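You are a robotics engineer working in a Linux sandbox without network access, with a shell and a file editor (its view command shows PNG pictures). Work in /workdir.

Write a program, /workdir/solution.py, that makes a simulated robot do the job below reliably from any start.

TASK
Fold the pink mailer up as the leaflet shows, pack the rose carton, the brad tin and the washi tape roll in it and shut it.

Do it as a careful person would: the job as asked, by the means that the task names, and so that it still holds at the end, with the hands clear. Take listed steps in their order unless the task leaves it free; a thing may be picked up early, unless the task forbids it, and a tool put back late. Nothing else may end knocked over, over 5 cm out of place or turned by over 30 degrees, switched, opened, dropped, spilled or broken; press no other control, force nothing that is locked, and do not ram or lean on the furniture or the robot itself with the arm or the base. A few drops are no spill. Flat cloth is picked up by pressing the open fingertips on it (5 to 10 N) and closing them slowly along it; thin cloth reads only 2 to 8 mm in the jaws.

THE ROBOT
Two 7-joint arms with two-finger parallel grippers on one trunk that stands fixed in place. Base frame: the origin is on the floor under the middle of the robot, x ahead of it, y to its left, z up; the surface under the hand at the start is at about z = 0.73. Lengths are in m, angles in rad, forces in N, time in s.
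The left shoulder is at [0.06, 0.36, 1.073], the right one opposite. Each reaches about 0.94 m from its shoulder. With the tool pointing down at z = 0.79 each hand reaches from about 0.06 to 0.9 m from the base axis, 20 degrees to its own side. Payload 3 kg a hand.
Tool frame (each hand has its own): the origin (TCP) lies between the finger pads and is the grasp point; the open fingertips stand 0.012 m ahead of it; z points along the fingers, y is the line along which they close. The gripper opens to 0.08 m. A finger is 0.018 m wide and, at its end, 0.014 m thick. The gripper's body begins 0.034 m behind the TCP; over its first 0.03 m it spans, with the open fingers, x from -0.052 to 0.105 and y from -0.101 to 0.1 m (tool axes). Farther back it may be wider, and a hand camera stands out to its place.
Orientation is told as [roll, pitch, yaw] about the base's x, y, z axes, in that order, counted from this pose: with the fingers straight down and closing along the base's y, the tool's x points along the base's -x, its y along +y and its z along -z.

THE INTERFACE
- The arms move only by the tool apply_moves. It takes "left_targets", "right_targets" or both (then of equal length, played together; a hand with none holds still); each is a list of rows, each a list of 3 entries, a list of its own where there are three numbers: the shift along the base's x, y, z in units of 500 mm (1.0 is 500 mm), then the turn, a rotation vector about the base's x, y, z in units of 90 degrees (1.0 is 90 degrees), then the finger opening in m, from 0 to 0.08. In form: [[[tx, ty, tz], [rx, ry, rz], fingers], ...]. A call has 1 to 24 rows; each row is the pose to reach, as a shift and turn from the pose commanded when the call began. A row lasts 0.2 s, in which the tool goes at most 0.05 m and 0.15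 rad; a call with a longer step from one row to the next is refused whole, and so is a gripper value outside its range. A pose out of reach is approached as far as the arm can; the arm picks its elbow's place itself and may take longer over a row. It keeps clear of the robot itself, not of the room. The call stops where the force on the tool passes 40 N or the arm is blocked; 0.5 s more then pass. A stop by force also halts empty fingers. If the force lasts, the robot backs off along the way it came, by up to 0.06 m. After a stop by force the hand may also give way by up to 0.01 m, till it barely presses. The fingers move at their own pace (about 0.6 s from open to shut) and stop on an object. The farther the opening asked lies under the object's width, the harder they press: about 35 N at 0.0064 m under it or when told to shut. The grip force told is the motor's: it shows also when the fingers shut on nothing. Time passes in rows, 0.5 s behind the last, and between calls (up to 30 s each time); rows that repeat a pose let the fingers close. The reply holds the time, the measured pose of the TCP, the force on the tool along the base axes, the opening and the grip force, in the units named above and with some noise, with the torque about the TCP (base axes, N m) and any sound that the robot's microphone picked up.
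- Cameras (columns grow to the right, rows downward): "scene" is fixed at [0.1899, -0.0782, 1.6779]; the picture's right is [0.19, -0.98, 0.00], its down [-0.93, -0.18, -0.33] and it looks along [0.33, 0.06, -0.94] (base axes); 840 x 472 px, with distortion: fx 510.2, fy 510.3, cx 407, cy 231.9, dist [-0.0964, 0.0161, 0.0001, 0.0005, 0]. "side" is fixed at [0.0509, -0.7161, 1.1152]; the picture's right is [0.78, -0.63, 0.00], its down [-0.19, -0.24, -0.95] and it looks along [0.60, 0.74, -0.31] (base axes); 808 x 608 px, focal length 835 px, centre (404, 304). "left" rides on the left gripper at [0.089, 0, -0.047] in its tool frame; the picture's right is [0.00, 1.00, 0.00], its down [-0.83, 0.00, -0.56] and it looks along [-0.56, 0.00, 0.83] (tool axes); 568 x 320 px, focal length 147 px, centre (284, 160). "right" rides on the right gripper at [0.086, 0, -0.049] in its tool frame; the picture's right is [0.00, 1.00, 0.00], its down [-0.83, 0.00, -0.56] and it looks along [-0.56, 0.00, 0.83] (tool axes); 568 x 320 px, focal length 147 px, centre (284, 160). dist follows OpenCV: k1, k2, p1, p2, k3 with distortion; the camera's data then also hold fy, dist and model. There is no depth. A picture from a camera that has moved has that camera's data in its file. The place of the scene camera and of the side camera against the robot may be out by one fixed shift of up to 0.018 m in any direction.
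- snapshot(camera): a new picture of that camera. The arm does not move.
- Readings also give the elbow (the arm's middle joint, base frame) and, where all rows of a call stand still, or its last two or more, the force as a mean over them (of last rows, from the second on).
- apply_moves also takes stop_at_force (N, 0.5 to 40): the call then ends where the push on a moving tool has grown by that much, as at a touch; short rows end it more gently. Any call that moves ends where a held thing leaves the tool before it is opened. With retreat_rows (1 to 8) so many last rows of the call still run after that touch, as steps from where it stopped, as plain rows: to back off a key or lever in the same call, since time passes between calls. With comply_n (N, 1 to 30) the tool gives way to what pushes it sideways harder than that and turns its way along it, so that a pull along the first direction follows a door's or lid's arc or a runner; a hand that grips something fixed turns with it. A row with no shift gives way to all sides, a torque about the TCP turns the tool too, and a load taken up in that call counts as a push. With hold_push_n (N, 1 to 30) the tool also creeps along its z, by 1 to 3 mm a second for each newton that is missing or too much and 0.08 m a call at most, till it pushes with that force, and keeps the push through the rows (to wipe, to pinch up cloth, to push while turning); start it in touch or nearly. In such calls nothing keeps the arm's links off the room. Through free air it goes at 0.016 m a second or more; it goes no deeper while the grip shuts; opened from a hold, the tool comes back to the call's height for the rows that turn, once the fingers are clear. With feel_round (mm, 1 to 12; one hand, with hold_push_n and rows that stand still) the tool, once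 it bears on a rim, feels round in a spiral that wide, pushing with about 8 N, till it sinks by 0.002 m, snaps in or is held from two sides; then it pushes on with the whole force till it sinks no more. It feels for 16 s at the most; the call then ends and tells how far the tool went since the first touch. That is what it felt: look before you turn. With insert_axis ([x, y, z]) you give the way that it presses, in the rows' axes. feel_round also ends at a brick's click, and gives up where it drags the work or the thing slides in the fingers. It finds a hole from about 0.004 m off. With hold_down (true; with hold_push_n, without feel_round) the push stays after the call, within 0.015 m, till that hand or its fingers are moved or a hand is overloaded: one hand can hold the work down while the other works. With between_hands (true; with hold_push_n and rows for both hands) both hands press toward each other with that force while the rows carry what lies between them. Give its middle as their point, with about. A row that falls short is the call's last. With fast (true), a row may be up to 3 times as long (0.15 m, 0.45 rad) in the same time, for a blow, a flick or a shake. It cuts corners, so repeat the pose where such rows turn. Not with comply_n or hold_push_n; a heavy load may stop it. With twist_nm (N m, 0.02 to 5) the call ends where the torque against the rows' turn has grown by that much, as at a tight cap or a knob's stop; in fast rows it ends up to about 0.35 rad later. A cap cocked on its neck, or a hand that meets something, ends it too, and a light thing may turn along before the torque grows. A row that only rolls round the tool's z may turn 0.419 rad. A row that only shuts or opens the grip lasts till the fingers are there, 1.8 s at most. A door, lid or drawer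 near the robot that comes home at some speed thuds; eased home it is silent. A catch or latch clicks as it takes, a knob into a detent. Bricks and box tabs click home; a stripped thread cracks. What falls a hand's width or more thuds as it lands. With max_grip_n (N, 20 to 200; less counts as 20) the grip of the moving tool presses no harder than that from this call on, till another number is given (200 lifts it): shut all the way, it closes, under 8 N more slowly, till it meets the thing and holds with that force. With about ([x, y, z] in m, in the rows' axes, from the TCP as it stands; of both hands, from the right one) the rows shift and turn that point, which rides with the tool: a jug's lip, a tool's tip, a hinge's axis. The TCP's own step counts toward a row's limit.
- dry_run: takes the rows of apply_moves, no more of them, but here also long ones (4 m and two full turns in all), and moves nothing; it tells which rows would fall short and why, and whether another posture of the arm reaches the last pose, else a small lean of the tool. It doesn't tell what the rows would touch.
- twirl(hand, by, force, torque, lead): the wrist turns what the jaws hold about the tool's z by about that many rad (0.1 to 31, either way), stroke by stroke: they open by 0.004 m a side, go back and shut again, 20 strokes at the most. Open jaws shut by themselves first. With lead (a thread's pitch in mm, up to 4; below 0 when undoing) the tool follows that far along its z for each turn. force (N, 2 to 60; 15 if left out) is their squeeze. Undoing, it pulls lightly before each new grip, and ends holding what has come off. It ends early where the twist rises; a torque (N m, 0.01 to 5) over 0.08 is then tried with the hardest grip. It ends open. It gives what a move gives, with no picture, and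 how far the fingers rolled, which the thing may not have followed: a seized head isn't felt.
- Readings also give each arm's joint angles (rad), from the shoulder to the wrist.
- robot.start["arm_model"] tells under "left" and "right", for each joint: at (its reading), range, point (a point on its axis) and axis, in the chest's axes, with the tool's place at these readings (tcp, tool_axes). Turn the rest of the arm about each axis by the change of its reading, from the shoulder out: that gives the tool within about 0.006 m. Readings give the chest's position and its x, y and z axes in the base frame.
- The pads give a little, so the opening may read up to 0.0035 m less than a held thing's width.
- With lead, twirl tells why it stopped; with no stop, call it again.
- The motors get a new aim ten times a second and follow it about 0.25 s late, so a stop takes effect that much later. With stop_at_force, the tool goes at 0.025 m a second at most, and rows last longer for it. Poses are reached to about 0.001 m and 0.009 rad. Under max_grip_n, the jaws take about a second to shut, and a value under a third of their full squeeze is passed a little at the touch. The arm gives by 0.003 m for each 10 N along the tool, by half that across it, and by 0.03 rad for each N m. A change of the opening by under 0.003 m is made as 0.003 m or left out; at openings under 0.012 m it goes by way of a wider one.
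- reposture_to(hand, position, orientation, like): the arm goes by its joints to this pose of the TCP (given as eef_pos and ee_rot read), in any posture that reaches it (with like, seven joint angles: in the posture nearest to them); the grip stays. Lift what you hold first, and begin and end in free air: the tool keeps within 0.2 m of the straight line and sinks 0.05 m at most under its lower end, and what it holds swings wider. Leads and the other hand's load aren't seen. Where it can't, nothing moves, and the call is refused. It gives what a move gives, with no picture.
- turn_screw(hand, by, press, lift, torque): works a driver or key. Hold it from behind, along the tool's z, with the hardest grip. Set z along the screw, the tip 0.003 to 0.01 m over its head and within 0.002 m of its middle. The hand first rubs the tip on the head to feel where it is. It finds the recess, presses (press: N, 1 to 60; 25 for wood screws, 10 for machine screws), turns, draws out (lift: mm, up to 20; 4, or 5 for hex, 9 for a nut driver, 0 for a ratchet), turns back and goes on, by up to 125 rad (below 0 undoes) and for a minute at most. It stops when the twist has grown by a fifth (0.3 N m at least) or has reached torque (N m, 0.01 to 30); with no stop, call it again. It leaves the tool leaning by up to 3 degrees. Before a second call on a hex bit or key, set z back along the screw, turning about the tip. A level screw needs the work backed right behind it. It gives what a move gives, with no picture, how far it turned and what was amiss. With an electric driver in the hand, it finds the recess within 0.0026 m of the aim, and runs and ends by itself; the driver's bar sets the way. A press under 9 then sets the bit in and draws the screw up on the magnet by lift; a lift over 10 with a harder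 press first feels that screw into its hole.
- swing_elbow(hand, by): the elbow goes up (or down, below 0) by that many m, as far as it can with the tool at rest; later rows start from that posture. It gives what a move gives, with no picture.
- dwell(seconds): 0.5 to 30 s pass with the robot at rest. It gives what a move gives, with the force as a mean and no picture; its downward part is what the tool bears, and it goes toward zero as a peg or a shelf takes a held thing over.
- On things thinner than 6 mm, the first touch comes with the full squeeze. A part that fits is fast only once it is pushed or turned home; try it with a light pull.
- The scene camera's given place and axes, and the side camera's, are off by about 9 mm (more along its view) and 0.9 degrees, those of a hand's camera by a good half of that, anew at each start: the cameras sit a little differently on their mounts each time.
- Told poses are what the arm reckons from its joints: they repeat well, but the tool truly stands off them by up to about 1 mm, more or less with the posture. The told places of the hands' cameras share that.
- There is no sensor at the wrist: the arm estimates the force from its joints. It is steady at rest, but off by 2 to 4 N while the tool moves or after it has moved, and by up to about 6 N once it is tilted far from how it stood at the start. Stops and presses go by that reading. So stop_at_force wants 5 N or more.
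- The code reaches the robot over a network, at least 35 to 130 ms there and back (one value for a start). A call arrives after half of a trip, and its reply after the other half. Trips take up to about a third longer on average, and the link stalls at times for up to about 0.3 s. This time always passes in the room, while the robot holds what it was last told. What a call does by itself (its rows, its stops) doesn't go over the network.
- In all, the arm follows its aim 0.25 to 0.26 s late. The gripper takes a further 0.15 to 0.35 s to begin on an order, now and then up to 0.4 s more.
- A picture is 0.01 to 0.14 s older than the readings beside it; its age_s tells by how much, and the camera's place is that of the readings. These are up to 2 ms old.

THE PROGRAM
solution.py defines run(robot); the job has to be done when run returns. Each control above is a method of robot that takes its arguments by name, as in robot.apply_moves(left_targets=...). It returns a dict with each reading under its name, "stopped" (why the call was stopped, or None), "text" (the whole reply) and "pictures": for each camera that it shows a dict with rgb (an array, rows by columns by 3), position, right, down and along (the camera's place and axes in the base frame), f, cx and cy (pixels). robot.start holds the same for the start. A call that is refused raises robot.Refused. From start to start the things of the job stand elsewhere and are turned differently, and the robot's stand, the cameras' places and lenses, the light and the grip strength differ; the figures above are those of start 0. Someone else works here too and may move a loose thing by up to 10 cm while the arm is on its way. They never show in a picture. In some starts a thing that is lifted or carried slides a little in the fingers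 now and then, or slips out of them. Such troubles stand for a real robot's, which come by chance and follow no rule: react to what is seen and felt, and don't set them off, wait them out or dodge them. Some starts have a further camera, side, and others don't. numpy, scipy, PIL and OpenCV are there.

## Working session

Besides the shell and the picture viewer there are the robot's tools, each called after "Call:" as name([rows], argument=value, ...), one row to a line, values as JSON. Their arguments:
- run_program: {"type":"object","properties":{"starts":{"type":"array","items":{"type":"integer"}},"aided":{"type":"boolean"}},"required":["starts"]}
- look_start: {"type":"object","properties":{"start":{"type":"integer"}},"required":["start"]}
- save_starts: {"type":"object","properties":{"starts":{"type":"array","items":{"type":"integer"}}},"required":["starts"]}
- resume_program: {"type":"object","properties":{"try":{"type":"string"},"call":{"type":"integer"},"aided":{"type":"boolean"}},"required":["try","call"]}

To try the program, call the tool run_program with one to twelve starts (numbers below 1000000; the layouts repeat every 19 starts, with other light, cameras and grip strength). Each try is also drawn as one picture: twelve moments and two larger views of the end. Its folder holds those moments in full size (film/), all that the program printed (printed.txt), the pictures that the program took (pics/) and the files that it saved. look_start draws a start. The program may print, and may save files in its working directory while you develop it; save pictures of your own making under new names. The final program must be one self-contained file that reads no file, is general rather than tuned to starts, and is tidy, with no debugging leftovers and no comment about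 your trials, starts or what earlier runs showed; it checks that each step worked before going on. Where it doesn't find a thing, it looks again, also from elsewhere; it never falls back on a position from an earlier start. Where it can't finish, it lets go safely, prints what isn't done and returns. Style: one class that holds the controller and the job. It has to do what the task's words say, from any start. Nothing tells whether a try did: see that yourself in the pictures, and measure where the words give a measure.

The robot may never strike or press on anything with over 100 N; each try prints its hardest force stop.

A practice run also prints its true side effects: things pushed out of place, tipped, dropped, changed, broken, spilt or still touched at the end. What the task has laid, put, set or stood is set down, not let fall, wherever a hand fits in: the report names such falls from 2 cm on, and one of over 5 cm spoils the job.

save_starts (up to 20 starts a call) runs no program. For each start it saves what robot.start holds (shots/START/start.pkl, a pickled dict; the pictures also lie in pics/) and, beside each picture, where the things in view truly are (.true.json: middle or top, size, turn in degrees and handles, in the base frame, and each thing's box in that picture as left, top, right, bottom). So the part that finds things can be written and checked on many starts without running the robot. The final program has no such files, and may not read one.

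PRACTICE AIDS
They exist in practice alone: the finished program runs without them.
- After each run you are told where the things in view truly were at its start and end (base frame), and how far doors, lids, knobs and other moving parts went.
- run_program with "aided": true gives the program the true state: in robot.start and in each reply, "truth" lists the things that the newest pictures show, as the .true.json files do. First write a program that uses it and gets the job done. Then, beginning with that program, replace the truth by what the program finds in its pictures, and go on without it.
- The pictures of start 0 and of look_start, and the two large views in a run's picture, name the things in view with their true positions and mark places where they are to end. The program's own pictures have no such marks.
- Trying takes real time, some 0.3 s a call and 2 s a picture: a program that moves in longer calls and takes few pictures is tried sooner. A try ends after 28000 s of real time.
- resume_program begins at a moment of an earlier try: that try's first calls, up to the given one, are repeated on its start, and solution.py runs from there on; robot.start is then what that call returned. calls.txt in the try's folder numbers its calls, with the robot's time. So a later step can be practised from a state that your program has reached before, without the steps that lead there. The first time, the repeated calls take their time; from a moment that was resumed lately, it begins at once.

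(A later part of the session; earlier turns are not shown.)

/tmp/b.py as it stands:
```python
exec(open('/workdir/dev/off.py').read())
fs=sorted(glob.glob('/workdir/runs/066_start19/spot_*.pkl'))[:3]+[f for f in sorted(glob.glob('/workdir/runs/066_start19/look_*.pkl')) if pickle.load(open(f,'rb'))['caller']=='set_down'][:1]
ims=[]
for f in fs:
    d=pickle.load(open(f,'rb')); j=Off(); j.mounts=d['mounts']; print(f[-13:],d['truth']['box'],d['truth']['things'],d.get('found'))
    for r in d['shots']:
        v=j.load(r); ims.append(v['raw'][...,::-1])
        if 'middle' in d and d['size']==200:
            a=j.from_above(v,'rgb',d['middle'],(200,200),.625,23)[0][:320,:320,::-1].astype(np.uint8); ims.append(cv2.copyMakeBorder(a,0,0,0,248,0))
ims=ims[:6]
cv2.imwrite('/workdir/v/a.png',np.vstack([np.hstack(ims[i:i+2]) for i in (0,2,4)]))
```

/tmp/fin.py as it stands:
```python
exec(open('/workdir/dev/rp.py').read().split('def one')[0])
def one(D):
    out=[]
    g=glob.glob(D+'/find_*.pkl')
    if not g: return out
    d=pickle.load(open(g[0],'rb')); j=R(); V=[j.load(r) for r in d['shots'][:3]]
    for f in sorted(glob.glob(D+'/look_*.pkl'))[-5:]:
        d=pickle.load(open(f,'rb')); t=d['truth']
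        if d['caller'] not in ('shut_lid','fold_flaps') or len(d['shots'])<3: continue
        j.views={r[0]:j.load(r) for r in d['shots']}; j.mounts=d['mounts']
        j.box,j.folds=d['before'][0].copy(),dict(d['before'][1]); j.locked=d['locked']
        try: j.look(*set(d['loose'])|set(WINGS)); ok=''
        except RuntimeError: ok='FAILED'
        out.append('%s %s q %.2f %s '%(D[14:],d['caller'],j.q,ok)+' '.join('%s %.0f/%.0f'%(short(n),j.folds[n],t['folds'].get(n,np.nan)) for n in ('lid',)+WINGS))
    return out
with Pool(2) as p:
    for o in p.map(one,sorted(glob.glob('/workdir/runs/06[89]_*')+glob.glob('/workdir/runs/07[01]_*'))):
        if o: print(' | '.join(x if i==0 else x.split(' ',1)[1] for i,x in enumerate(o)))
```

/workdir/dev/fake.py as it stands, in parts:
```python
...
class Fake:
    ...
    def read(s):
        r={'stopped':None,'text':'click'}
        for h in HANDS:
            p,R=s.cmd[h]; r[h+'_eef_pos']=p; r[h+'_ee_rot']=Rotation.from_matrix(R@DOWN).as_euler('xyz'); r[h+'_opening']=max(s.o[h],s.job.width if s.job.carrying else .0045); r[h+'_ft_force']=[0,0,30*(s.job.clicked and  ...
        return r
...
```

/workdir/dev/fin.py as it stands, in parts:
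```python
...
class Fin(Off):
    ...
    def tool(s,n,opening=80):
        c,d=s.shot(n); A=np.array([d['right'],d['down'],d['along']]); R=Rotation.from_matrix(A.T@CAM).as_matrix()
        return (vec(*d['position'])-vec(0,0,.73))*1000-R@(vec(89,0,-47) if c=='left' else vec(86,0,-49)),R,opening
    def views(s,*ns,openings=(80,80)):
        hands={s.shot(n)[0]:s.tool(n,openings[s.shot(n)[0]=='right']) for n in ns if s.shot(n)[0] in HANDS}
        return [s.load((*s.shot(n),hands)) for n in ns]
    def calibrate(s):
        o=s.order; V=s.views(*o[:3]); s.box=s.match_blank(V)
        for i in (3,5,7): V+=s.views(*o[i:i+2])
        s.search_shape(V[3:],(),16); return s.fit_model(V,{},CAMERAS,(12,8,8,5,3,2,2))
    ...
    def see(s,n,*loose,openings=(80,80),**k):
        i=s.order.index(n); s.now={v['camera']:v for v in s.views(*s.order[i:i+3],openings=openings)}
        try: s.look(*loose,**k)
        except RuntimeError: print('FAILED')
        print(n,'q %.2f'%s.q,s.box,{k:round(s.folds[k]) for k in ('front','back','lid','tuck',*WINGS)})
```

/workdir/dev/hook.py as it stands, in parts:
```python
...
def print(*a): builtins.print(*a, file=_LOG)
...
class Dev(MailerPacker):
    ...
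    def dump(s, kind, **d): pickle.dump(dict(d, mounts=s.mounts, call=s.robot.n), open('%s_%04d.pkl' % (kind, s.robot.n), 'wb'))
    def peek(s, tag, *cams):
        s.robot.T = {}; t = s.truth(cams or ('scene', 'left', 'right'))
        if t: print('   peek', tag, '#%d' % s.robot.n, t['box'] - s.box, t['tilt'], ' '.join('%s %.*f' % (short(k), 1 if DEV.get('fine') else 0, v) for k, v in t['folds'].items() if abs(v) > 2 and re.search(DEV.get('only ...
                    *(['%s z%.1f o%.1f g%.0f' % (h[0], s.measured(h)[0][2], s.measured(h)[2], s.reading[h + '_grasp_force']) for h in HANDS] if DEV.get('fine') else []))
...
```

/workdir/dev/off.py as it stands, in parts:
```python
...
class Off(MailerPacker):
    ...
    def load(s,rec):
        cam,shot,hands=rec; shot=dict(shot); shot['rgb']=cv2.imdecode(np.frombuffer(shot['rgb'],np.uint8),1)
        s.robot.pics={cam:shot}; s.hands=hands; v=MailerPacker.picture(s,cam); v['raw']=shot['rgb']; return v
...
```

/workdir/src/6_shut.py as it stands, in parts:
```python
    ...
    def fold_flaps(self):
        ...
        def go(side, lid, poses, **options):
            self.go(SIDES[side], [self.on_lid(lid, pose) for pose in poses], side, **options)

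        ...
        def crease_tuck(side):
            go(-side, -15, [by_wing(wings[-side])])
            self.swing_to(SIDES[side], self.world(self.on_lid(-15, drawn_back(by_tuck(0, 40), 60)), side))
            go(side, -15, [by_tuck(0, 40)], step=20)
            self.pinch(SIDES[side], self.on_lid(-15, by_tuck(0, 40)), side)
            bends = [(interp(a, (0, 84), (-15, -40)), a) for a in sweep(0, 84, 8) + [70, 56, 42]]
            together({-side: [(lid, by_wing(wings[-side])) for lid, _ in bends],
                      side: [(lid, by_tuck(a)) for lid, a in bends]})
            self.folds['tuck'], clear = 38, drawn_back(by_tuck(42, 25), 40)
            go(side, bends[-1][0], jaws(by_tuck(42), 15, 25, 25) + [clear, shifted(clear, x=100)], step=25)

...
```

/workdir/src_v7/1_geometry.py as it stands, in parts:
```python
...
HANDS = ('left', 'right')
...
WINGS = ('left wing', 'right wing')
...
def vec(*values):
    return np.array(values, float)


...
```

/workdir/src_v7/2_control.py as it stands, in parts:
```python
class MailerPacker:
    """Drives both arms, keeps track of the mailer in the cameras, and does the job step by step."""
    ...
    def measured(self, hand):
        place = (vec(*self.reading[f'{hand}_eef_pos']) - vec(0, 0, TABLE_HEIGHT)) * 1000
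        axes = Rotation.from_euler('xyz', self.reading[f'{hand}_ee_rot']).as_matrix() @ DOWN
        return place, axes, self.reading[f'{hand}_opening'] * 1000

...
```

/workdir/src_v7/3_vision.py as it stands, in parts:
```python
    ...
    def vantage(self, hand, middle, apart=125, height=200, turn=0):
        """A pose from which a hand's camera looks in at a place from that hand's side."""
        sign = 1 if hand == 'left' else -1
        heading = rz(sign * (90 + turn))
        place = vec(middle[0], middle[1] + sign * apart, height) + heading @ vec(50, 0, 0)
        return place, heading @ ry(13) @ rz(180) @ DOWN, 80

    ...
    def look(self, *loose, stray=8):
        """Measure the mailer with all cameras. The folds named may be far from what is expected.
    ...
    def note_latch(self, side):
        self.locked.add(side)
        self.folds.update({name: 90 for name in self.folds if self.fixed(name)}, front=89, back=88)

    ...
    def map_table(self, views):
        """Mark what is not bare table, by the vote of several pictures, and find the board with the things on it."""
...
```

View /tmp/w.png

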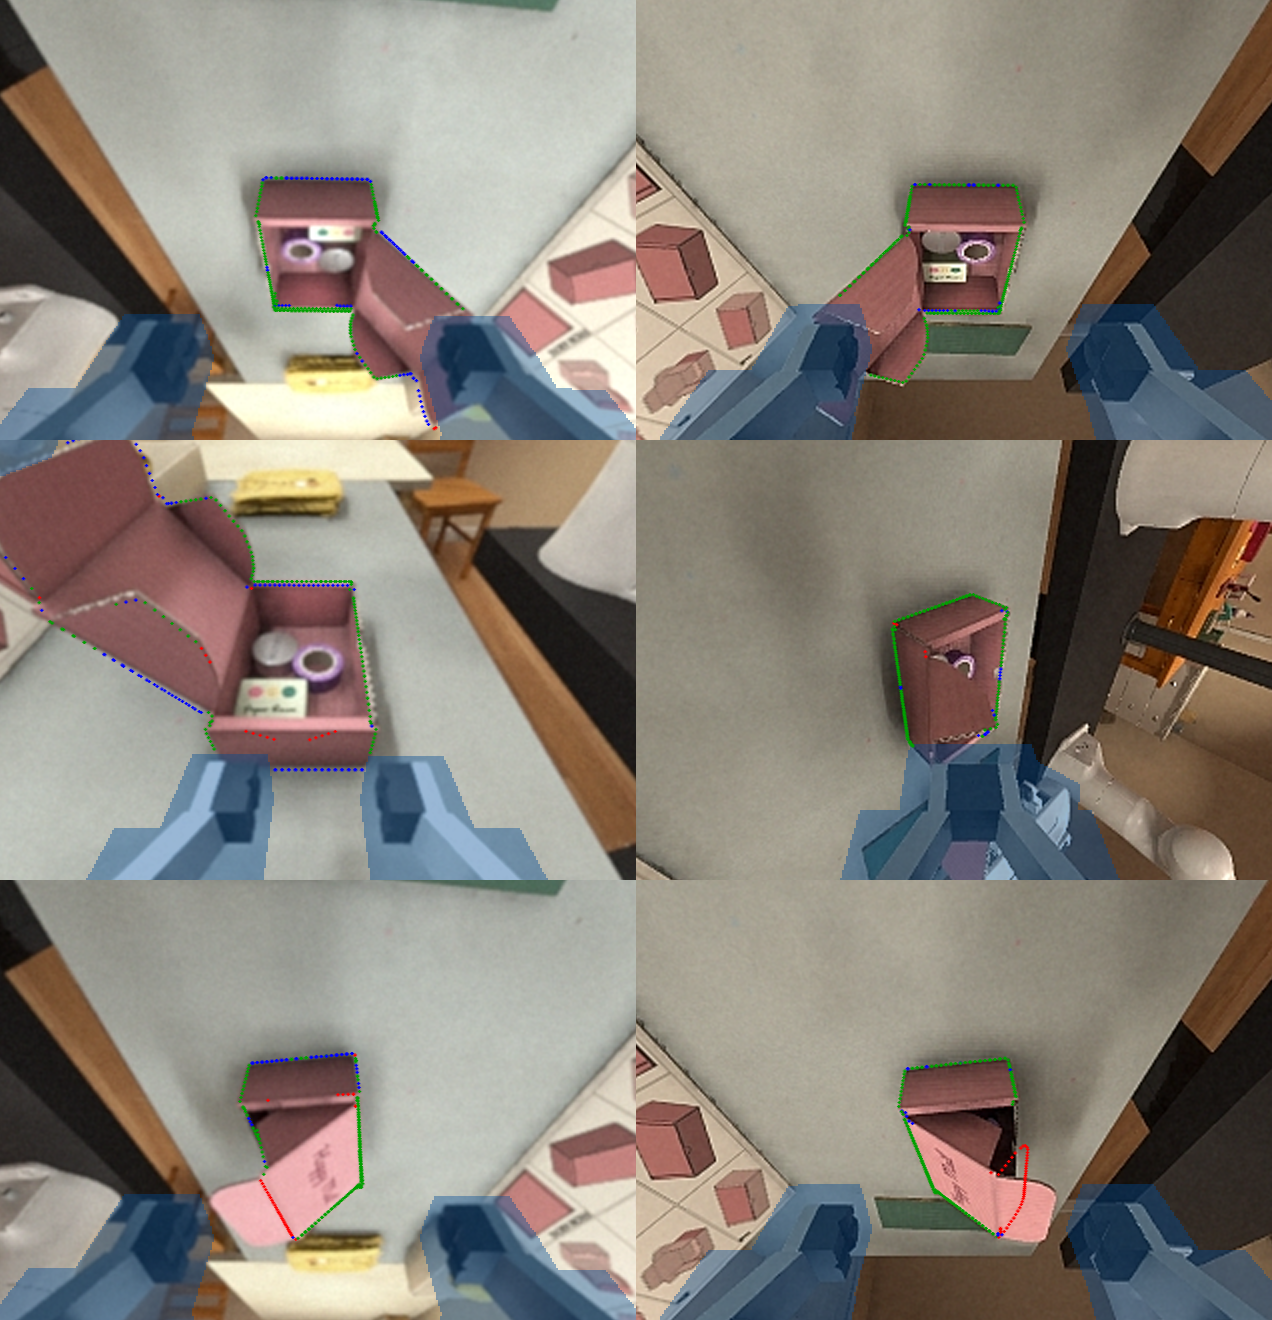

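```bash
cd /workdir && grep -h "fold_flaps" runs/07[0-3]*/log.txt | grep -o "| lid[^|]*|" | sort | uniq -c | sort -k6 -n | awk '{printf "%s; ", $0}' | tr -s ' '; echo; grep -h "While.*shut" runs/0[67]*/log.txt; grep -c "== .* shut the lid" runs/07[0-3]*/log.txt | grep -v ":1$"; cat dev/fake.py | head -70
```

```text
 1 | lid -11 tuc 38 Lwin 77 Rwin 104 |; 1 | lid -11 tuc 38 Lwin 86 Rwin 93 |; 
While trying to shut the lid: stopped in row 14 (right hand): the force on the tool passed its limit at 48 N (the readings are from after the stop); the commanded pose is now the measured one
runs/071_start112/log.txt:0
runs/071_start117/log.txt:2
runs/072_start136/log.txt:0
runs/072_start137/log.txt:0
"""kinematics-only stand-in: python3 dev/fake.py x y  -> joint margins, hand gaps, extents per stage"""
import sys, glob, pickle, numpy as np
sys.path.insert(0,'/workdir/dev')
SRC=''.join(open(f).read() for f in sorted(glob.glob('/workdir/src/[1-7]*.py'))); LINES=SRC.split('\n')
exec(compile(SRC,'SOL','exec'))
import traceback
def site():
    fr=[f for f in traceback.extract_stack() if f.filename=='SOL' and f.name not in ('run','move','go','swing_to','work','lift')]
    return ' > '.join('%s:%d'%(f.name,f.lineno) for f in fr)+'  | '+(LINES[fr[-1].lineno-1].strip()[:80] if fr else '')
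import kin, model
np.set_printoptions(precision=2,suppress=True,linewidth=200)
st=pickle.load(open('/workdir/shots/0/start.pkl','rb'))
ZS=(8,28,65) if 'E' not in sys.argv else (100,130)
class Fake:
    class Refused(Exception): pass
    def __init__(s):
        s.start=st; s.q={h:np.array(st[h+'_joint angles']) for h in HANDS}; s.o={h:.08 for h in HANDS}; s.cmd={h:kin.ARM[h].fk(s.q[h])[:2] for h in HANDS}; s.reset(); s.t=0
    def reset(s): s.st=dict(marg=(9,),arm=9,hand=999,err=0,ext={}); s.warn={}
    def note(s):
        P={}
        for h in HANDS:
            m=kin.margin(h,s.q[h])
            if m.min()<s.st['marg'][0]: s.st['marg']=(round(float(m.min()),2),h,int(m.argmin())+1)
            if m.min()<.15: k=('j%d %s'%(m.argmin()+1,h),site()); s.warn[k]=min(s.warn.get(k,9),m.min())
            p,R=s.cmd[h]; p=(p-[0,0,.73])*1000; P[h]=(p,R,np.vstack([model.corners(a,b,5) for a,b in model.parts(s.o[h]*1000).values()])@R.T+p)
            if s.job.box is not None:
                for z in ZS:
                    Q=P[h][2]; Q=Q[Q[:,2]<z][:,:2]-s.job.box[:2]
                    if len(Q): s.st['ext'][z]=np.maximum(s.st['ext'].get(z,-999),[-Q[:,0].min(),Q[:,0].max(),Q[:,1].max(),-Q[:,1].min()])
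        if s.job.box is not None:
            for h in HANDS:
                pts=s.job.arm_at(h,s.q[h])[2]; pts=(pts-[0,0,.73])*1000
                W=np.vstack([P[h][2]]+[pts[5]+60*np.array([1,0,-.577])/1.155]); W=W[W[:,2]<280]
                if len(W):
                    d=(W[:,0]-s.job.box[0]-.577*W[:,2]).max()
                    if d>s.st.get('leaf',(-999,))[0]: s.st['leaf']=(round(d),site())
        g=kin.armgap(s.q['left'],s.q['right']); s.st['arm']=min(s.st['arm'],g)
        if g<.04: k=('arm',site()); s.warn[k]=min(s.warn.get(k,99),g*1000)
        Q=(P['left'][2]-P['right'][0])@P['right'][1]; g=min(model.sdf(Q,a,b).min() for a,b in model.parts(s.o['right']*1000).values()); s.st['hand']=min(s.st['hand'],g)
        if g<25: k=('hand',site()); s.warn[k]=min(s.warn.get(k,99),g)
    def read(s):
        r={'stopped':None,'text':'click'}
        for h in HANDS:
            p,R=s.cmd[h]; r[h+'_eef_pos']=p; r[h+'_ee_rot']=Rotation.from_matrix(R@DOWN).as_euler('xyz'); r[h+'_opening']=max(s.o[h],s.job.width if s.job.carrying else .0045); r[h+'_ft_force']=[0,0,30*(s.job.clicked and p[2]<.752)]; r[h+'_grasp_force']=0
        return r
    def apply_moves(s,**k):
        c0=dict(s.cmd); hs=[h for h in HANDS if h+'_targets' in k]; N=len(k[hs[0]+'_targets']); assert N<=24; s.t+=N*.2+.6
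        if 'max_grip_n' in k: s.job.carrying=k['max_grip_n']<100
        for i in range(N):
            for h in hs:
                t,w,o=k[h+'_targets'][i]; p=c0[h][0]+np.array(t)*.5; R=Rotation.from_rotvec(np.array(w)*np.pi/2).as_matrix()@c0[h][1]
                assert np.linalg.norm(p-s.cmd[h][0])<.05 and np.linalg.norm(turn_between(R,s.cmd[h][1]))<.15
                s.cmd[h]=(p,R); s.o[h]=o; s.q[h],e=kin.ARM[h].ik(p,R,s.q[h]); s.st['err']=max(s.st['err'],e)
            if i%3==0 or i==N-1: s.note()
        return s.read()
    def reposture_to(s,hand,position,orientation,like):
        q0=s.q[hand]; R=Rotation.from_euler('xyz',orientation).as_matrix()@DOWN; q1,e=kin.ARM[hand].ik(np.array(position),R,np.array(like)); s.st['err']=max(s.st['err'],e); s.t+=3
        for t in np.linspace(0,1,6): s.q[hand]=q0+(q1-q0)*t; s.cmd[hand]=kin.ARM[hand].fk(s.q[hand])[:2]; s.note()
        if 'Q' in sys.argv: print('   Q',hand,q1,np.array(like),site()[:40])
        if np.abs(q1-q0).max()>2.6: print('   big swing',hand,q1-q0)
        return s.read()
class J(MailerPacker):
    carrying=False
    def look(s,*a,**k): pass
    def picture(s,c): pass
    def press_down(s,hand,n,reach,step=1.): s.lift(hand,-3); return True
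    def meet_edge(s,hand,pose,way): s.go(hand,[pose])
    def free_spot(s,wish,near,far,left,right,nearest=0): return vec(max(X,wish[0]) if X>490 else (X if far>220 else wish[0]), np.clip(wish[1],YR+right,YL-left))
    def packing_spot(s):
        p=super().packing_spot(); a=[float(a[1:]) for a in sys.argv[7:] if a[0]=='p']
```

```bash
cd /workdir && cat > /tmp/t.py <<'EOF'
import glob,pickle,numpy as np
np.set_printoptions(precision=1,suppress=True,linewidth=200)
for D in sorted(glob.glob('/workdir/runs/07[0-3]_*')):
    row=[]
    for f in sorted(glob.glob(D+'/look_*.pkl'))[-4:]:
        d=pickle.load(open(f,'rb')); t=d['truth']
        if d['caller'] in ('fold_flaps','shut_lid','tuck_in') and t and t['box'] is not None:
            row.append('%s lid %.0f tuck %.1f(est %.0f) %s err %s'%(d['caller'][:4],t['folds'].get('lid',-99),t['folds'].get('tuck',-99),d['after'][1]['tuck'],t['box'],d['after'][0]-t['box']) if d['caller']=='tuck_in' else '%s %s'%(d['caller'][:4],t['box']) if d['caller']=='shut_lid' else '')
    print(D[14:],*row)
EOF
python3 /tmp/t.py; sed -n 70,100p dev/fake.py
```

```text
070_start38  tuck lid -37 tuck 38.5(est 37) [ 478. -214.  -91.] err [ 1.6 -0.7  0.2] shut [ 483. -214.  -90.]
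070_start40  tuck lid -36 tuck 38.2(est 33) [482. -58. -89.] err [ 1.9 -1.9  0. ] shut [489. -57. -88.]
070_start42  tuck lid -38 tuck 38.3(est 37) [ 493. -236.  -91.] err [ 0.8 -0.1  0.1] shut [ 498. -236.  -90.]
070_start46  tuck lid -37 tuck 38.5(est 38) [ 479. -163.  -90.] err [ 2.2 -0.3 -0.7] shut [ 486. -163.  -89.]
070_start47  tuck lid -36 tuck 38.2(est 38) [ 478. -248.  -90.] err [ 0.4 -2.1  0.2] shut [ 480. -247.  -90.]
070_start49  tuck lid -99 tuck 38.2(est 39) [ 477. -216.  -90.] err [-1.5  0.8  0.5] shut [ 482. -215.  -90.]
070_start50  tuck lid -99 tuck 38.1(est 38) [ 477. -102.  -90.] err [0.7 0.3 0.1] shut [ 480. -101.  -90.]
070_start53  tuck lid -37 tuck 38.3(est 35) [ 477. -255.  -90.] err [ 0.5 -1.1  0.3] shut [ 484. -254.  -92.]
070_start55  tuck lid -37 tuck 38.3(est 36) [ 479. -113.  -91.] err [ 0.1 -1.1 -0.3] shut [ 485. -113.  -91.]
070_start56  tuck lid -36 tuck 38.2(est 33) [ 479. -184.  -91.] err [ 1.3 -0.5  0.1] shut [ 487. -184.  -92.]
070_start58  tuck lid -36 tuck 37.9(est 39) [498. -97. -91.] err [-2.4 -0.1  0. ] shut [505. -97. -91.]
070_start64  tuck lid -37 tuck 38.0(est 36) [ 464. -120.  -89.] err [ 0.4 -1.6 -0.7] shut [ 465. -120.  -88.]
071_start100  tuck lid -36 tuck 38.2(est 36) [417. -67. -76.] err [ 1.7  0.3 -0.1] shut [427. -63. -77.]
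071_start101  tuck lid -37 tuck 38.1(est 38) [ 432. -119.  -91.] err [0.3 1.2 0.2] shut [ 439. -119.  -91.]
071_start102  tuck lid -37 tuck 38.1(est 37) [ 441. -100.  -92.] err [-1.3  0.   1. ] shut [447. -99. -94.]
071_start103  tuck lid -37 tuck 38.0(est 40) [ 448. -165.  -91.] err [-0.8 -0.4 -0.2] shut [ 452. -166.  -91.]
071_start105  tuck lid -37 tuck 37.9(est 39) [432. -60. -91.] err [ 0.9 -0.7  0.6] shut [436. -58. -91.]
071_start108  tuck lid -38 tuck 38.1(est 37) [431. -57. -90.] err [-1.3 -1.3 -0.3] shut [440. -57. -91.]
071_start109  tuck lid -33 tuck 34.1(est 33) [ 414. -125.  -75.] err [-1.9  2.2  0.4] shut [ 411. -130.  -83.]
071_start111  tuck lid -37 tuck 38.1(est 38) [433. -62. -90.] err [ 2.8 -2.1  0.1] shut [440. -62. -90.]
071_start112
071_start115  tuck lid -36 tuck 38.1(est 36) [493. -96. -91.] err [-0.7  0.2 -0.2] shut [495. -95. -91.]
071_start116  tuck lid -36 tuck 38.0(est 37) [430. -67. -76.] err [ 1.4 -0.  -0.5] shut [436. -65. -76.]
071_start117  tuck lid -11 tuck 38.1(est 34) [ 426. -202. -108.] err [ 1.5 -0.9  0.1] shut [ 433. -203. -107.]
072_start120  tuck lid -36 tuck 38.5(est 35) [ 464. -117.  -91.] err [ 0.9 -0.6  0.1] shut [ 470. -115.  -90.]
072_start123  tuck lid -36 tuck 38.1(est 38) [ 465. -246.  -90.] err [ 0.7 -1.8 -0.1] shut [ 473. -246.  -89.]
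072_start124  tuck lid -37 tuck 38.1(est 34) [462. -63. -89.] err [ 1.2 -0.4 -0.7] shut [470. -63. -90.]
072_start127  tuck lid -38 tuck 38.1(est 38) [463. -58. -90.] err [-2.4  1.4 -0.6] shut [471. -58. -90.]
072_start128  tuck lid -37 tuck 38.3(est 36) [ 463. -101.  -90.] err [ 3.  -2.1  0.3] shut [ 468. -102.  -92.]
072_start129  tuck lid -38 tuck 38.3(est 33) [ 462. -248.  -90.] err [ 0.1 -0.5 -0.5] shut [ 469. -247.  -90.]
072_start131  tuck lid -37 tuck 38.4(est 38) [ 463. -106.  -90.] err [ 1.6 -1.2  0.1] shut [ 469. -106.  -89.]
072_start133  tuck lid -37 tuck 38.0(est 37) [ 464. -211.  -90.] err [-1.5 -1.   0.8] shut [ 474. -211.  -89.]
072_start134  tuck lid -36 tuck 38.2(est 38) [494. -92. -91.] err [-0.3  1.5  0.9] shut [501. -92. -93.]
072_start135  tuck lid -38 tuck 38.4(est 40) [466. -58. -90.] err [ 0.3 -0.1 -0.6] shut [472. -57. -90.]
072_start136
072_start137
073_start121  tuck lid -36 tuck 38.1(est 37) [ 466. -108.  -90.] err [-1.  -0.8  0.5] shut [ 473. -108.  -89.]
073_start122  tuck lid -38 tuck 38.3(est 37) [ 461. -165.  -90.] err [ 2.8 -1.1 -0.2] shut [ 467. -163.  -92.]
073_start125  tuck lid -37 tuck 38.3(est 40) [ 462. -206.  -91.] err [-1.  -0.3  0. ] shut [ 469. -205.  -91.]
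073_start126   tuck lid -35 tuck 38.2(est 39) [ 459. -122.  -90.] err [-1.7 -0.9 -0.9] shut [ 464. -122.  -93.]
073_start130  tuck lid -37 tuck 37.7(est 40) [462. -61. -89.] err [ 1.3 -1.7 -0.5] shut [469. -62. -89.]
073_start132  tuck lid -37 tuck 38.1(est 37) [ 460. -186.  -91.] err [ 0.9 -1.2 -0.5] shut [ 466. -187.  -94.]
073_start136  tuck lid -36 tuck 38.4(est 34) [ 465. -203.  -91.] err [0.6 0.2 0.2] shut [ 471. -202.  -91.]
073_start137  tuck lid -37 tuck 38.2(est 35) [ 479. -232.  -90.] err [-1.7  1.1 -0.5] shut [ 482. -232.  -93.]
073_start138  tuck lid -38 tuck 38.3(est 39) [463. -61. -90.] err [-0.1 -0.3 -0.2] shut [464. -60. -89.]
073_start139  tuck lid -37 tuck 38.3(est 35) [ 463. -114.  -91.] err [-1.1  1.7  1. ] shut [ 470. -114.  -92.]
073_start143  tuck lid -37 tuck 38.3(est 35) [464. -64. -90.] err [1.1 0.4 0.2] shut [470. -63. -89.]
073_start156  tuck lid -36 tuck 38.0(est 36) [ 478. -226.  -91.] err [-2.1  1.1  0. ] shut [ 483. -225.  -93.]
        p=super().packing_spot(); a=[float(a[1:]) for a in sys.argv[7:] if a[0]=='p']
        if a: p[0]=a[0]
        return p
    def spot_things(s,middle,size):
        if size==200:
            s.n=getattr(s,'n',0)+1; n=list(THINGS)[s.n-1]; s.things[n]=vec(*s.world((vec(*(STOWING[n]['goal'] if s.n>1 else (-38,20)),0),DOWN,0))[0][:2],0,3)
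        else:
            for i,n in enumerate(THINGS):
                if n not in s.things: s.things[n]=vec(s.board[0],s.board[1]+90*(1-i),CY,6)
    def pick_up(s,name): s.width=THINGS[name][1]/1000; return super().pick_up(name)
    def lower(s,hand,pose): s.move({hand:[pose]},step=5); return 0
    def find_blank(s):
        for h in HANDS: s.swing_to(h,s.vantage(h,(470,-130),170,300),40)
        s.box=vec(X0,Y0,YAW); s.board=vec(X+80,YL+130)
        for turn in (65,0,-65): s.move({h:[s.vantage(h,s.box,130,220,turn)] for h in HANDS})
        s.rep('find')
    def rep(s,what):
        r=s.robot; print('%-26s t=%3.0f'%(what,r.t),s.box.round(),r.st['marg'],'arm %.0f hand %.0f err %.0f'%(r.st['arm']*1000,r.st['hand'],r.st['err']*1000),{z:v.astype(int).tolist() for z,v in r.st['ext'].items()} if EXT else '')
        if 'L' in sys.argv: print('      leaflet',r.st.get('leaf'))
        for k,v in r.warn.items(): print('      !',k[0],'%.2f'%v,k[1])
        r.reset()
    what=None
    def next_step(s):
        if s.what: s.rep(s.what)
        s.k=getattr(s,'k',0)+1
        if N and s.k>N[0]: raise SystemExit
        step=super().next_step(); s.what=step and step[0]; return step
    def shut_lid(s): super().shut_lid(); s.lid_home=True
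X,YL,YR,X0,Y0,YAW=map(float,sys.argv[1:7]); EXT='e' in sys.argv or 'E' in sys.argv; N=[int(a[1:]) for a in sys.argv[7:] if a[0]=='n']
CY=float(([a[1:] for a in sys.argv[7:] if a[0]=='c']+[40])[0]); f=Fake(); f.job=J(f); f.job.run()
```

Call:
save_starts(starts=[160])

```text
shots/160: start.pkl, pics/000_scene.true.json, pics/000_right.true.json, pics/000_left.true.json, pics/000_side.true.json
```

```bash
cd /workdir && sed -n '495,506p' runs/074_start160/calls.txt; cat > /tmp/t.py <<'EOF'
import glob,pickle,numpy as np
for D in sorted(glob.glob('/workdir/runs/07[0-3]_*')):
    row=[]
    for f in sorted(glob.glob(D+'/look_*.pkl')):
        d=pickle.load(open(f,'rb')); t=d['truth']
        if t and d.get('locked') and 'right top' in t['folds']:
            v='%.0f/%.0f'%(t['folds']['right top'],t['folds'].get('left top',-1))
            if not row or row[-1]!=v: row.append(v)
    print(D[14:],*row,end=' | ')
EOF
python3 /tmp/t.py
```

```text
495 780.7 s apply_moves
496 783.8 s apply_moves
497 787.4 s apply_moves
498 788.4 s apply_moves
499 791.9 s reposture_to
500 793.2 s apply_moves
501 795.9 s reposture_to
502 797.4 s apply_moves
503 797.5 s snapshot
504 797.7 s snapshot
505 797.9 s snapshot
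506 801.0 s reposture_to
070_start38 85/1 85/-1 85/90 85/95 | 070_start40 88/1 88/-1 88/90 88/95 | 070_start42 90/1 90/-1 90/90 90/95 | 070_start46 87/1 87/-1 87/89 87/95 | 070_start47 89/1 89/-1 89/90 89/95 | 070_start49 88/1 88/-1 88/91 88/95 | 070_start50 90/1 90/-1 90/90 90/95 | 070_start53 90/1 90/-1 90/90 90/95 | 070_start55 90/1 90/-1 90/89 90/95 | 070_start56 90/1 90/-1 90/90 90/95 | 070_start58 90/1 90/-1 90/82 90/95 | 070_start64 90/1 90/-1 90/90 90/95 | 071_start100 90/1 90/-1 90/90 90/95 | 071_start101 90/1 90/-1 90/90 90/95 | 071_start102 90/1 90/-1 90/90 90/95 | 071_start103 90/1 90/-1 90/90 90/95 | 071_start105 88/1 88/-1 88/90 88/95 | 071_start108 89/1 89/-1 89/78 89/79 89/95 | 071_start109 90/1 90/-1 90/90 89/90 89/95 | 071_start111 90/1 90/-1 90/90 90/95 | 071_start112 | 071_start115 90/1 90/-1 90/90 90/95 | 071_start116 90/1 90/-1 90/90 89/90 89/95 | 071_start117 90/1 90/-1 90/90 90/95 | 072_start120 90/1 90/-1 90/88 90/95 | 072_start123 90/1 90/-1 90/90 90/95 | 072_start124 86/1 86/-1 86/90 86/95 | 072_start127 90/1 90/-1 90/90 90/95 | 072_start128 90/1 90/-1 90/90 90/95 | 072_start129 90/1 90/-1 90/90 90/95 | 072_start131 90/1 90/-1 90/89 90/95 | 072_start133 90/1 90/-1 90/80 90/95 | 072_start134 90/1 90/-1 90/90 90/95 | 072_start135 90/1 90/-1 90/90 90/95 | 072_start136 89/1 89/-1 89/90 | 072_start137 90/1 90/-1 90/90 | 073_start121 89/1 89/-1 89/90 89/95 | 073_start122 90/1 90/-1 90/90 90/95 | 073_start125 90/1 90/-1 90/90 90/95 | 073_start126 90/1 90/-1 90/90 90/95 | 073_start130 90/1 90/-1 90/90 90/95 | 073_start132 90/1 90/-1 90/90 90/95 | 073_start136 90/1 90/-1 90/90 90/95 | 073_start137 90/1 90/-1 90/90 90/95 | 073_start138 90/1 90/-1 90/90 90/95 | 073_start139 90/1 90/-1 90/90 89/90 89/95 | 073_start143 90/1 90/-1 90/90 90/95 | 073_start156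 90/1 90/-1 90/90 90/95 | 
```

```bash
cd /workdir && cat > /tmp/t.py <<'EOF'
exec(open('/workdir/dev/fin.py').read())
j=Fin('074_start160'); print(j.calibrate(),j.box)
o=j.order; V=j.views(*o[:3])
for i in (3,5,7): V+=j.views(*o[i:i+2])
j.map_table(V)
j.note_latch(1); j.note_latch(-1); j.folds.update({'lid':-35,'tuck':38,'left wing':97,'right wing':97}); j.box=vec(464,-168,-90)
j.see(542,'lid','tuck',*WINGS)
S=pickle.load(open('/workdir/shots/160/start.pkl','rb'))
old=pickle.load(open(sorted(glob.glob('/workdir/runs/073_start121/state_*shut*.pkl'))[0],'rb')); print({k:type(v).__name__ for k,v in old.items()})
st=dict(old); st.update(arms=S['arm_model'],chest=vec(*S['chest position']),mounts=j.mounts,gains=j.gains,box=j.box,folds=j.folds,obstacles=j.obstacles,board=j.board,call=502)
st['aim']={h:j.vantage(h,(j.box[0],j.box[1])) for h in HANDS}; print(st['aim'],j.tool(542),j.tool(543))
pickle.dump(st,open('/workdir/runs/074_start160/state_0502_shut.pkl','wb'))
EOF
python3 /tmp/t.py
cat > dev/x_wedge.py <<'EOF'
_init=Dev.__init__
def _new(s,robot):
    _init(s,robot); s.reading=robot.start; s.aim={h:s.measured(h)[:2]+(80,) for h in HANDS}
Dev.__init__=_new
_go=Dev.go
def _fine(s,hand,poses,*a,**k):
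    f=traceback.extract_stack()[-2]
    if f.name in ('tuck_in','shut_lid') and hand=='right' and DEV.get('cut'):
        n=int(DEV['cut'])
        for i in range(0,len(poses),n):
            MailerPacker.go(s,hand,poses[i:i+n],*a,**k); s.peek('%s:%d+%d'%(f.name,f.lineno,i),'scene','left')
    else:
        MailerPacker.go(s,hand,poses,*a,**k)
        if f.name in ('tuck_in','shut_lid'): s.peek('%s:%d'%(f.name,f.lineno),'scene','left')
Dev.go=_fine
_ns=Dev.next_step
def _once(s):
    s.count=getattr(s,'count',0)+1
    if s.count>int(DEV.get('steps',1)): raise SystemExit
    return _ns(s)
Dev.next_step=_once
_shut=Dev.shut_lid
def _first(s):
    if s.count==1: s.look('lid','tuck',*WINGS,stray=32)
    _shut(s)
Dev.shut_lid=_first
EOF
python3 dev/b.py aided fine 'only=lid|tuc|win|bac' state=074_start160/state_0502_shut.pkl extra=dev/x_wedge.py
```

```text
0.9696611505122144 [ 420.  -229.2  -38.8]
542 q 0.78 [ 463.9 -168.2  -90.9] {'front': 90, 'back': 89, 'lid': -33, 'tuck': 33, 'left wing': 96, 'right wing': 109}
{'reading': 'dict', 'arms': 'dict', 'chest': 'ndarray', 'aim': 'dict', 'mounts': 'dict', 'gains': 'dict', 'box': 'ndarray', 'folds': 'dict', 'holder': 'NoneType', 'grip_box': 'ndarray', 'grip_angle': 'int', 'anchor': 'str', 'pressing': 'NoneType', 'clicked': 'bool', 'laden': 'bool', 'swept': 'set', 'locked': 'set', 'lid_home': 'bool', 'obstacles': 'tuple', 'board': 'ndarray', 'things': 'dict', 'packed': 'set', 'quality': 'float64', 'call': 'int', 'what': 'str'}
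{'left': (array([463.9,   6.8, 200. ]), array([[ 0. ,  1. , -0. ],
       [ 1. , -0. , -0.2],
       [-0.2,  0. , -1. ]]), 80), 'right': (array([ 463.9, -343.2,  200. ]), array([[-0. , -1. , -0. ],
       [-1. ,  0. ,  0.2],
       [-0.2,  0. , -1. ]]), 80)} (array([465.6,   1.9, 202.5]), array([[-0. ,  1. ,  0. ],
       [ 1. ,  0. , -0.2],
       [-0.2,  0. , -1. ]]), 80) (array([ 465.8, -344.3,  200.6]), array([[ 0. , -1. ,  0. ],
       [-1. , -0. ,  0.2],
       [-0.2, -0. , -1. ]]), 80)
resume at 074_start160/state_0502_shut.pkl
```

Call:
resume_program(try="074_start160", call=502, aided=true)

```text
start 160: the program ran to its end; ended at 863 s after 65 calls; force stops 2, the hardest at 47 N; side effects: none; picture: runs/076_start160/film.png
truly, at the start (base frame, m): pink mailer middle [0.42, -0.23, 0.731], turned -39.0 degrees; rose carton middle [0.389, 0.141, 0.746], turned 92.0 degrees; pink mailer inside top [0.422, -0.226, 0.733], turned -39.0 degrees; brad tin middle [0.479, 0.134, 0.746], turned 86.0 degrees; washi tape roll middle [0.568, 0.127, 0.746], turned 86.0 degrees; small project board middle [0.479, 0.134, 0.733], turned 86.0 degrees; pink mailer right inner wall middle [0.551, -0.336, 0.731], turned to -0.0 degrees (shut 90.0, open 0.0); pink mailer right back ear middle [0.547, -0.234, 0.731], turned to 0.0 degrees (shut 90.0, open 0.0); pink mailer right wall top middle [0.529, -0.317, 0.731], turned to -0.0 degrees (shut 90.0, open 0.0); pink mailer right outer wall middle [0.505, -0.299, 0.731], turned to -0.0 degrees (shut 90.0, open 0.0); pink mailer right lid wing middle [0.588, -0.166, 0.731], turned to 0.0 degrees (shut 90.0, open 0.0); mailer leaflet middle [0.842, -0.18, 0.863], turned -89.0 degrees; pink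 mailer tuck flap middle [0.562, -0.053, 0.731], turned to -0.0 degrees (shut 90.0, open 0.0); pink mailer right front ear middle [0.451, -0.353, 0.731], turned to -0.0 degrees (shut 90.0, open 0.0); pink mailer back wall middle [0.469, -0.169, 0.731], turned to -0.0 degrees (shut 90.0, open 0.0); pink mailer left lid wing middle [0.446, -0.052, 0.731], turned to 0.0 degrees (shut 90.0, open 0.0)
truly, at the end (base frame, m): pink mailer middle [0.426, -0.186, 0.732], turned -86.0 degrees; rose carton middle [0.44, -0.146, 0.744], turned -173.0 degrees; pink mailer inside top [0.43, -0.186, 0.733], turned -86.0 degrees; brad tin middle [0.443, -0.223, 0.743], turned 86.0 degrees; washi tape roll middle [0.477, 0.081, 0.746], turned 83.0 degrees; pink mailer left lid wing middle [0.421, -0.099, 0.796], turned to -37.6 degrees (shut 90.0, open 0.0); pink mailer right lid wing middle [0.432, -0.275, 0.793], turned to -26.3 degrees (shut 90.0, open 0.0); pink mailer left wall top middle [0.421, -0.106, 0.784], turned to 94.9 degrees (shut 90.0, open 0.0); pink mailer right wall top middle [0.431, -0.266, 0.784], turned to 95.0 degrees (shut 90.0, open 0.0); pink mailer left outer wall middle [0.421, -0.103, 0.758], turned to 89.5 degrees (shut 90.0, open 0.0); pink mailer right outer wall middle [0.432, -0.27, 0.758], turned to 89.5 degrees (shut 90.0, open 0.0); pink mailer left back ear middle [0.45, -0.104, 0.756], turned to 89.4 degrees (shut 90.0, open 0.0); pink mailer left inner wall middle [0.421, -0.11, 0.758], turned to 84.3 degrees (shut 90.0, open 0.0); pink mailer right inner wall middle [0.431, -0.263, 0.758], turned to 84.2 degrees (shut 90.0, open 0.0); pink mailer right back ear middle [0.46, -0.264, 0.756], turned to 89.4 degrees (shut 90.0, open 0.0);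 pink mailer right front ear middle [0.402, -0.268, 0.757], turned to 89.4 degrees (shut 90.0, open 0.0)
truly, parts that move: pink mailer right inner wall turns from 90 (shut) to 0 (open) degrees: -0 at the start, -0 to 105.6 on the way, 84.2 at the end; pink mailer right back ear turns from 90 (shut) to 0 (open) degrees: 0 at the start, -12 to 114.9 on the way, 89.4 at the end; pink mailer right wall top turns from 90 (shut) to 0 (open) degrees: -0 at the start, -0 to 98.9 on the way, 95 at the end; pink mailer right outer wall turns from 90 (shut) to 0 (open) degrees: -0 at the start, -0 to 90.7 on the way, 89.5 at the end; pink mailer right lid wing turns from 90 (shut) to 0 (open) degrees: 0 at the start, -26.3 to 60.5 on the way, -26.3 at the end; pink mailer tuck flap turns from 90 (shut) to 0 (open) degrees: -0 at the start, -0 to 126.4 on the way, 90.4 at the end; pink mailer right front ear turns from 90 (shut) to 0 (open) degrees: -0 at the start, -25.3 to 117.3 on the way, 89.4 at the end; pink mailer back wall turns from 90 (shut) to 0 (open) degrees: -0 at the start, -0 to 149.6 on the way, 90.6 at the end
dev end
```

```bash
cd /workdir; cut -c1-220 runs/076_start160/log.txt; grep -l "peek tuck_in" runs/*/log.txt | head -20
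```

```text
== #503 t=0 shut the lid
  #506 t=0 _first 0.6s q=0.76  [ 443. -188.  -76.]  moved [-20.9 -19.8  14.9] err [ 0.6  0.4 -0. ] | tuc 32 Lwin 32 Rwin 36 | Ltop 94-4
  #513 t=808 tuck_in 0.3s q=0.77  [ 443. -188.  -76.]  moved [-0.6 -0.4  0. ] err [0.3 0.  0.1] |  | Ltop 94-4 Linn 85+5
   peek tuck_in:1471 #522 [-0.3 -0.  -0.1] 0 bac 90.6 lid -38.9 tuc 31.8 Lwin 32.0 Rwin 36.5 [ 2. -4. 13.] [1. 2. 0.] l z66.0 o38.0 g0 r z122.7 o0.0 g30
   peek tuck_in:1472 #525 [-4.3 -1.  -2.1] 0 bac 91.5 lid 36.9 tuc 31.8 Rwin 27.8 [-1. -5. 13.] [12.  2. 17.] l z65.8 o37.3 g0 r z120.7 o0.0 g29
   peek tuck_in:1473 #528 [-5.3 -1.  -2.1] 0 bac 91.4 lid 42.3 tuc 42.8 Lwin -5.4 Rwin 18.3 [-0. -5. 12.] [ 1. -0.  2.] l z65.8 o38.0 g1 r z127.6 o57.4 g0
   peek tuck_in:1475 #531 [-4.3 -1.  -2.1] 0 bac 91.0 lid 51.4 tuc 118.3 Lwin -13.3 [ 0. -5. 11.] [-2. -0.  2.] l z65.8 o38.0 g0 r z102.7 o35.0 g2
   peek tuck_in:1476 #534 [-4.3 -1.  -2.1] 0 bac 90.8 lid 64.6 tuc 114.4 Lwin -24.2 [ 0. -6. 12.] [ 4.  2. 13.] l z65.8 o38.0 g0 r z83.9 o30.4 g9
   peek tuck_in:1477 #537 [-5.3 -1.  -2.1] 0 bac 90.6 lid 66.8 tuc 102.9 Lwin -25.8 [ 0. -6. 12.] [ 3.  0. 16.] l z65.7 o38.0 g1 r z95.0 o50.5 g0
   peek tuck_in:1478 #540 [-5.3  1.  -2.1] 0 bac 90.5 lid 66.8 tuc 102.7 Lwin -26.6 [  2.  -8. -12.] [ 2.  3. 16.] l z66.5 o37.6 g0 r z95.3 o50.5 g0
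   peek tuck_in:1479 #543 [-12.3  28.   -0.1] 2 bac 90.2 lid 66.9 tuc 102.4 Lwin -26.3 [ -1. -16. -16.] [ 3.  8. 17.] l z69.7 o37.3 g0 r z96.0 o50.8 g1
   peek tuck_in:1480 #546 [-11.3  23.  -14.1] 0 bac 90.6 lid 78.3 tuc 98.6 Lwin -52.7 [ 0.  0. -6.] [ 0. -4.  6.] l z72.5 o38.0 g0 r z83.1 o11.6 g0
   peek shut_lid:1488 #549 [ -9.3  22.  -16.1] 2 bac 90.6 lid 86.6 tuc 92.7 Lwin -65.8 [ 2. -1. -6.] [ 1. -2.  4.] l z72.5 o38.0 g0 r z73.2 o11.6 g0
   peek shut_lid:1493 #559 [-17.3   2.  -10.1] 0 bac 90.6 lid 89.1 tuc 90.4 Lwin -37.6 [ 2. -2. -4.] [ 2. -0. -0.] l z140.7 o38.0 g0 r z78.0 o11.9 g0
  #567 t=862 shut_lid 0.5s q=0.84  [ 426. -186.  -86.]  moved [-17.3   2.  -10.1] err [ 0.7  0.4 -0.3] | Lwin -38 Rwin -26 | Ltop 95-5 Linn 84+6 Rtop 95-5 Rinn 84+6
dev end
runs/076_start160/log.txt
```

```bash
cd /workdir && cp -r src src_v8 && for v in "84 -40" "100 -40" "100 -50" "104 -55"; do set -- $v; cp src_v8/6_shut.py src/6_shut.py; sed -i "s/(0, 84), (-15, -40)), a) for a in sweep(0, 84, 8)/(0, $1), (-15, $2)), a) for a in sweep(0, $1, 8)/" src/6_shut.py; for L in "480 180 -450" "480 -20 -620"; do echo "== $v $L"; python3 dev/fake.py $L 480 -60 -120 L | sed -n '/^fold the flaps/,/^shut/p' | grep -v "^shut" | cut -c1-150; done; done; cp src_v8/6_shut.py src/6_shut.py
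```

```text
== 84 -40 480 180 -450
fold the flaps             t=625 [465. -60. -90.] (0.26, 'right', 6) arm 86 hand 57 err 0 
      leaflet (173, 'fold_flaps:1431 > take_wing:1397  | self.swing_to(SIDES[side], self.world(drawn_back(grip, 70), side), 25)')
== 84 -40 480 -20 -620
fold the flaps             t=630 [ 465. -245.  -90.] (0.43, 'right', 4) arm 79 hand 57 err 0 
      leaflet (173, 'fold_flaps:1431 > take_wing:1397  | self.swing_to(SIDES[side], self.world(drawn_back(grip, 70), side), 25)')
   big swing left [ 0.14  0.14 -0.3   0.04  2.67 -0.14  0.36]
   big swing left [-0.04 -0.01  0.22 -0.13 -2.65  0.11 -0.45]
== 100 -40 480 180 -450
fold the flaps             t=626 [465. -60. -90.] (0.26, 'right', 6) arm 86 hand 57 err 0 
      leaflet (173, 'fold_flaps:1431 > take_wing:1397  | self.swing_to(SIDES[side], self.world(drawn_back(grip, 70), side), 25)')
== 100 -40 480 -20 -620
fold the flaps             t=631 [ 465. -245.  -90.] (0.12, 'right', 5) arm 79 hand 57 err 0 
      leaflet (173, 'fold_flaps:1431 > take_wing:1397  | self.swing_to(SIDES[side], self.world(drawn_back(grip, 70), side), 25)')
      ! j5 right 0.12 fold_flaps:1433 > crease_tuck:1407 > together:1392  | self.move({SIDES[side]: [self.world(self.on_lid(*pair), side) for pair in 
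   big swing left [ 0.14  0.14 -0.3   0.04  2.67 -0.14  0.36]
   big swing left [-0.04 -0.01  0.22 -0.13 -2.65  0.11 -0.45]
== 100 -50 480 180 -450
fold the flaps             t=625 [465. -60. -90.] (0.26, 'right', 6) arm 86 hand 57 err 0 
      leaflet (188, 'fold_flaps:1433 > crease_tuck:1407 > together:1392  | self.move({SIDES[side]: [self.world(self.on_lid(*pair), side) for pair in p
== 100 -50 480 -20 -620
fold the flaps             t=631 [ 465. -245.  -90.] (0.34, 'right', 5) arm 79 hand 57 err 0 
      leaflet (188, 'fold_flaps:1433 > crease_tuck:1407 > together:1392  | self.move({SIDES[side]: [self.world(self.on_lid(*pair), side) for pair in p
   big swing left [ 0.14  0.14 -0.3   0.04  2.67 -0.14  0.36]
   big swing left [-0.04 -0.01  0.22 -0.13 -2.65  0.11 -0.45]
== 104 -55 480 180 -450
fold the flaps             t=626 [465. -60. -90.] (0.26, 'right', 6) arm 86 hand 57 err 0 
      leaflet (192, 'fold_flaps:1433 > crease_tuck:1407 > together:1392  | self.move({SIDES[side]: [self.world(self.on_lid(*pair), side) for pair in p
== 104 -55 480 -20 -620
fold the flaps             t=631 [ 465. -245.  -90.] (0.43, 'right', 4) arm 79 hand 57 err 0 
      leaflet (192, 'fold_flaps:1433 > crease_tuck:1407 > together:1392  | self.move({SIDES[side]: [self.world(self.on_lid(*pair), side) for pair in p
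   big swing left [ 0.14  0.14 -0.3   0.04  2.67 -0.14  0.36]
   big swing left [-0.04 -0.01  0.22 -0.13 -2.65  0.11 -0.45]
```

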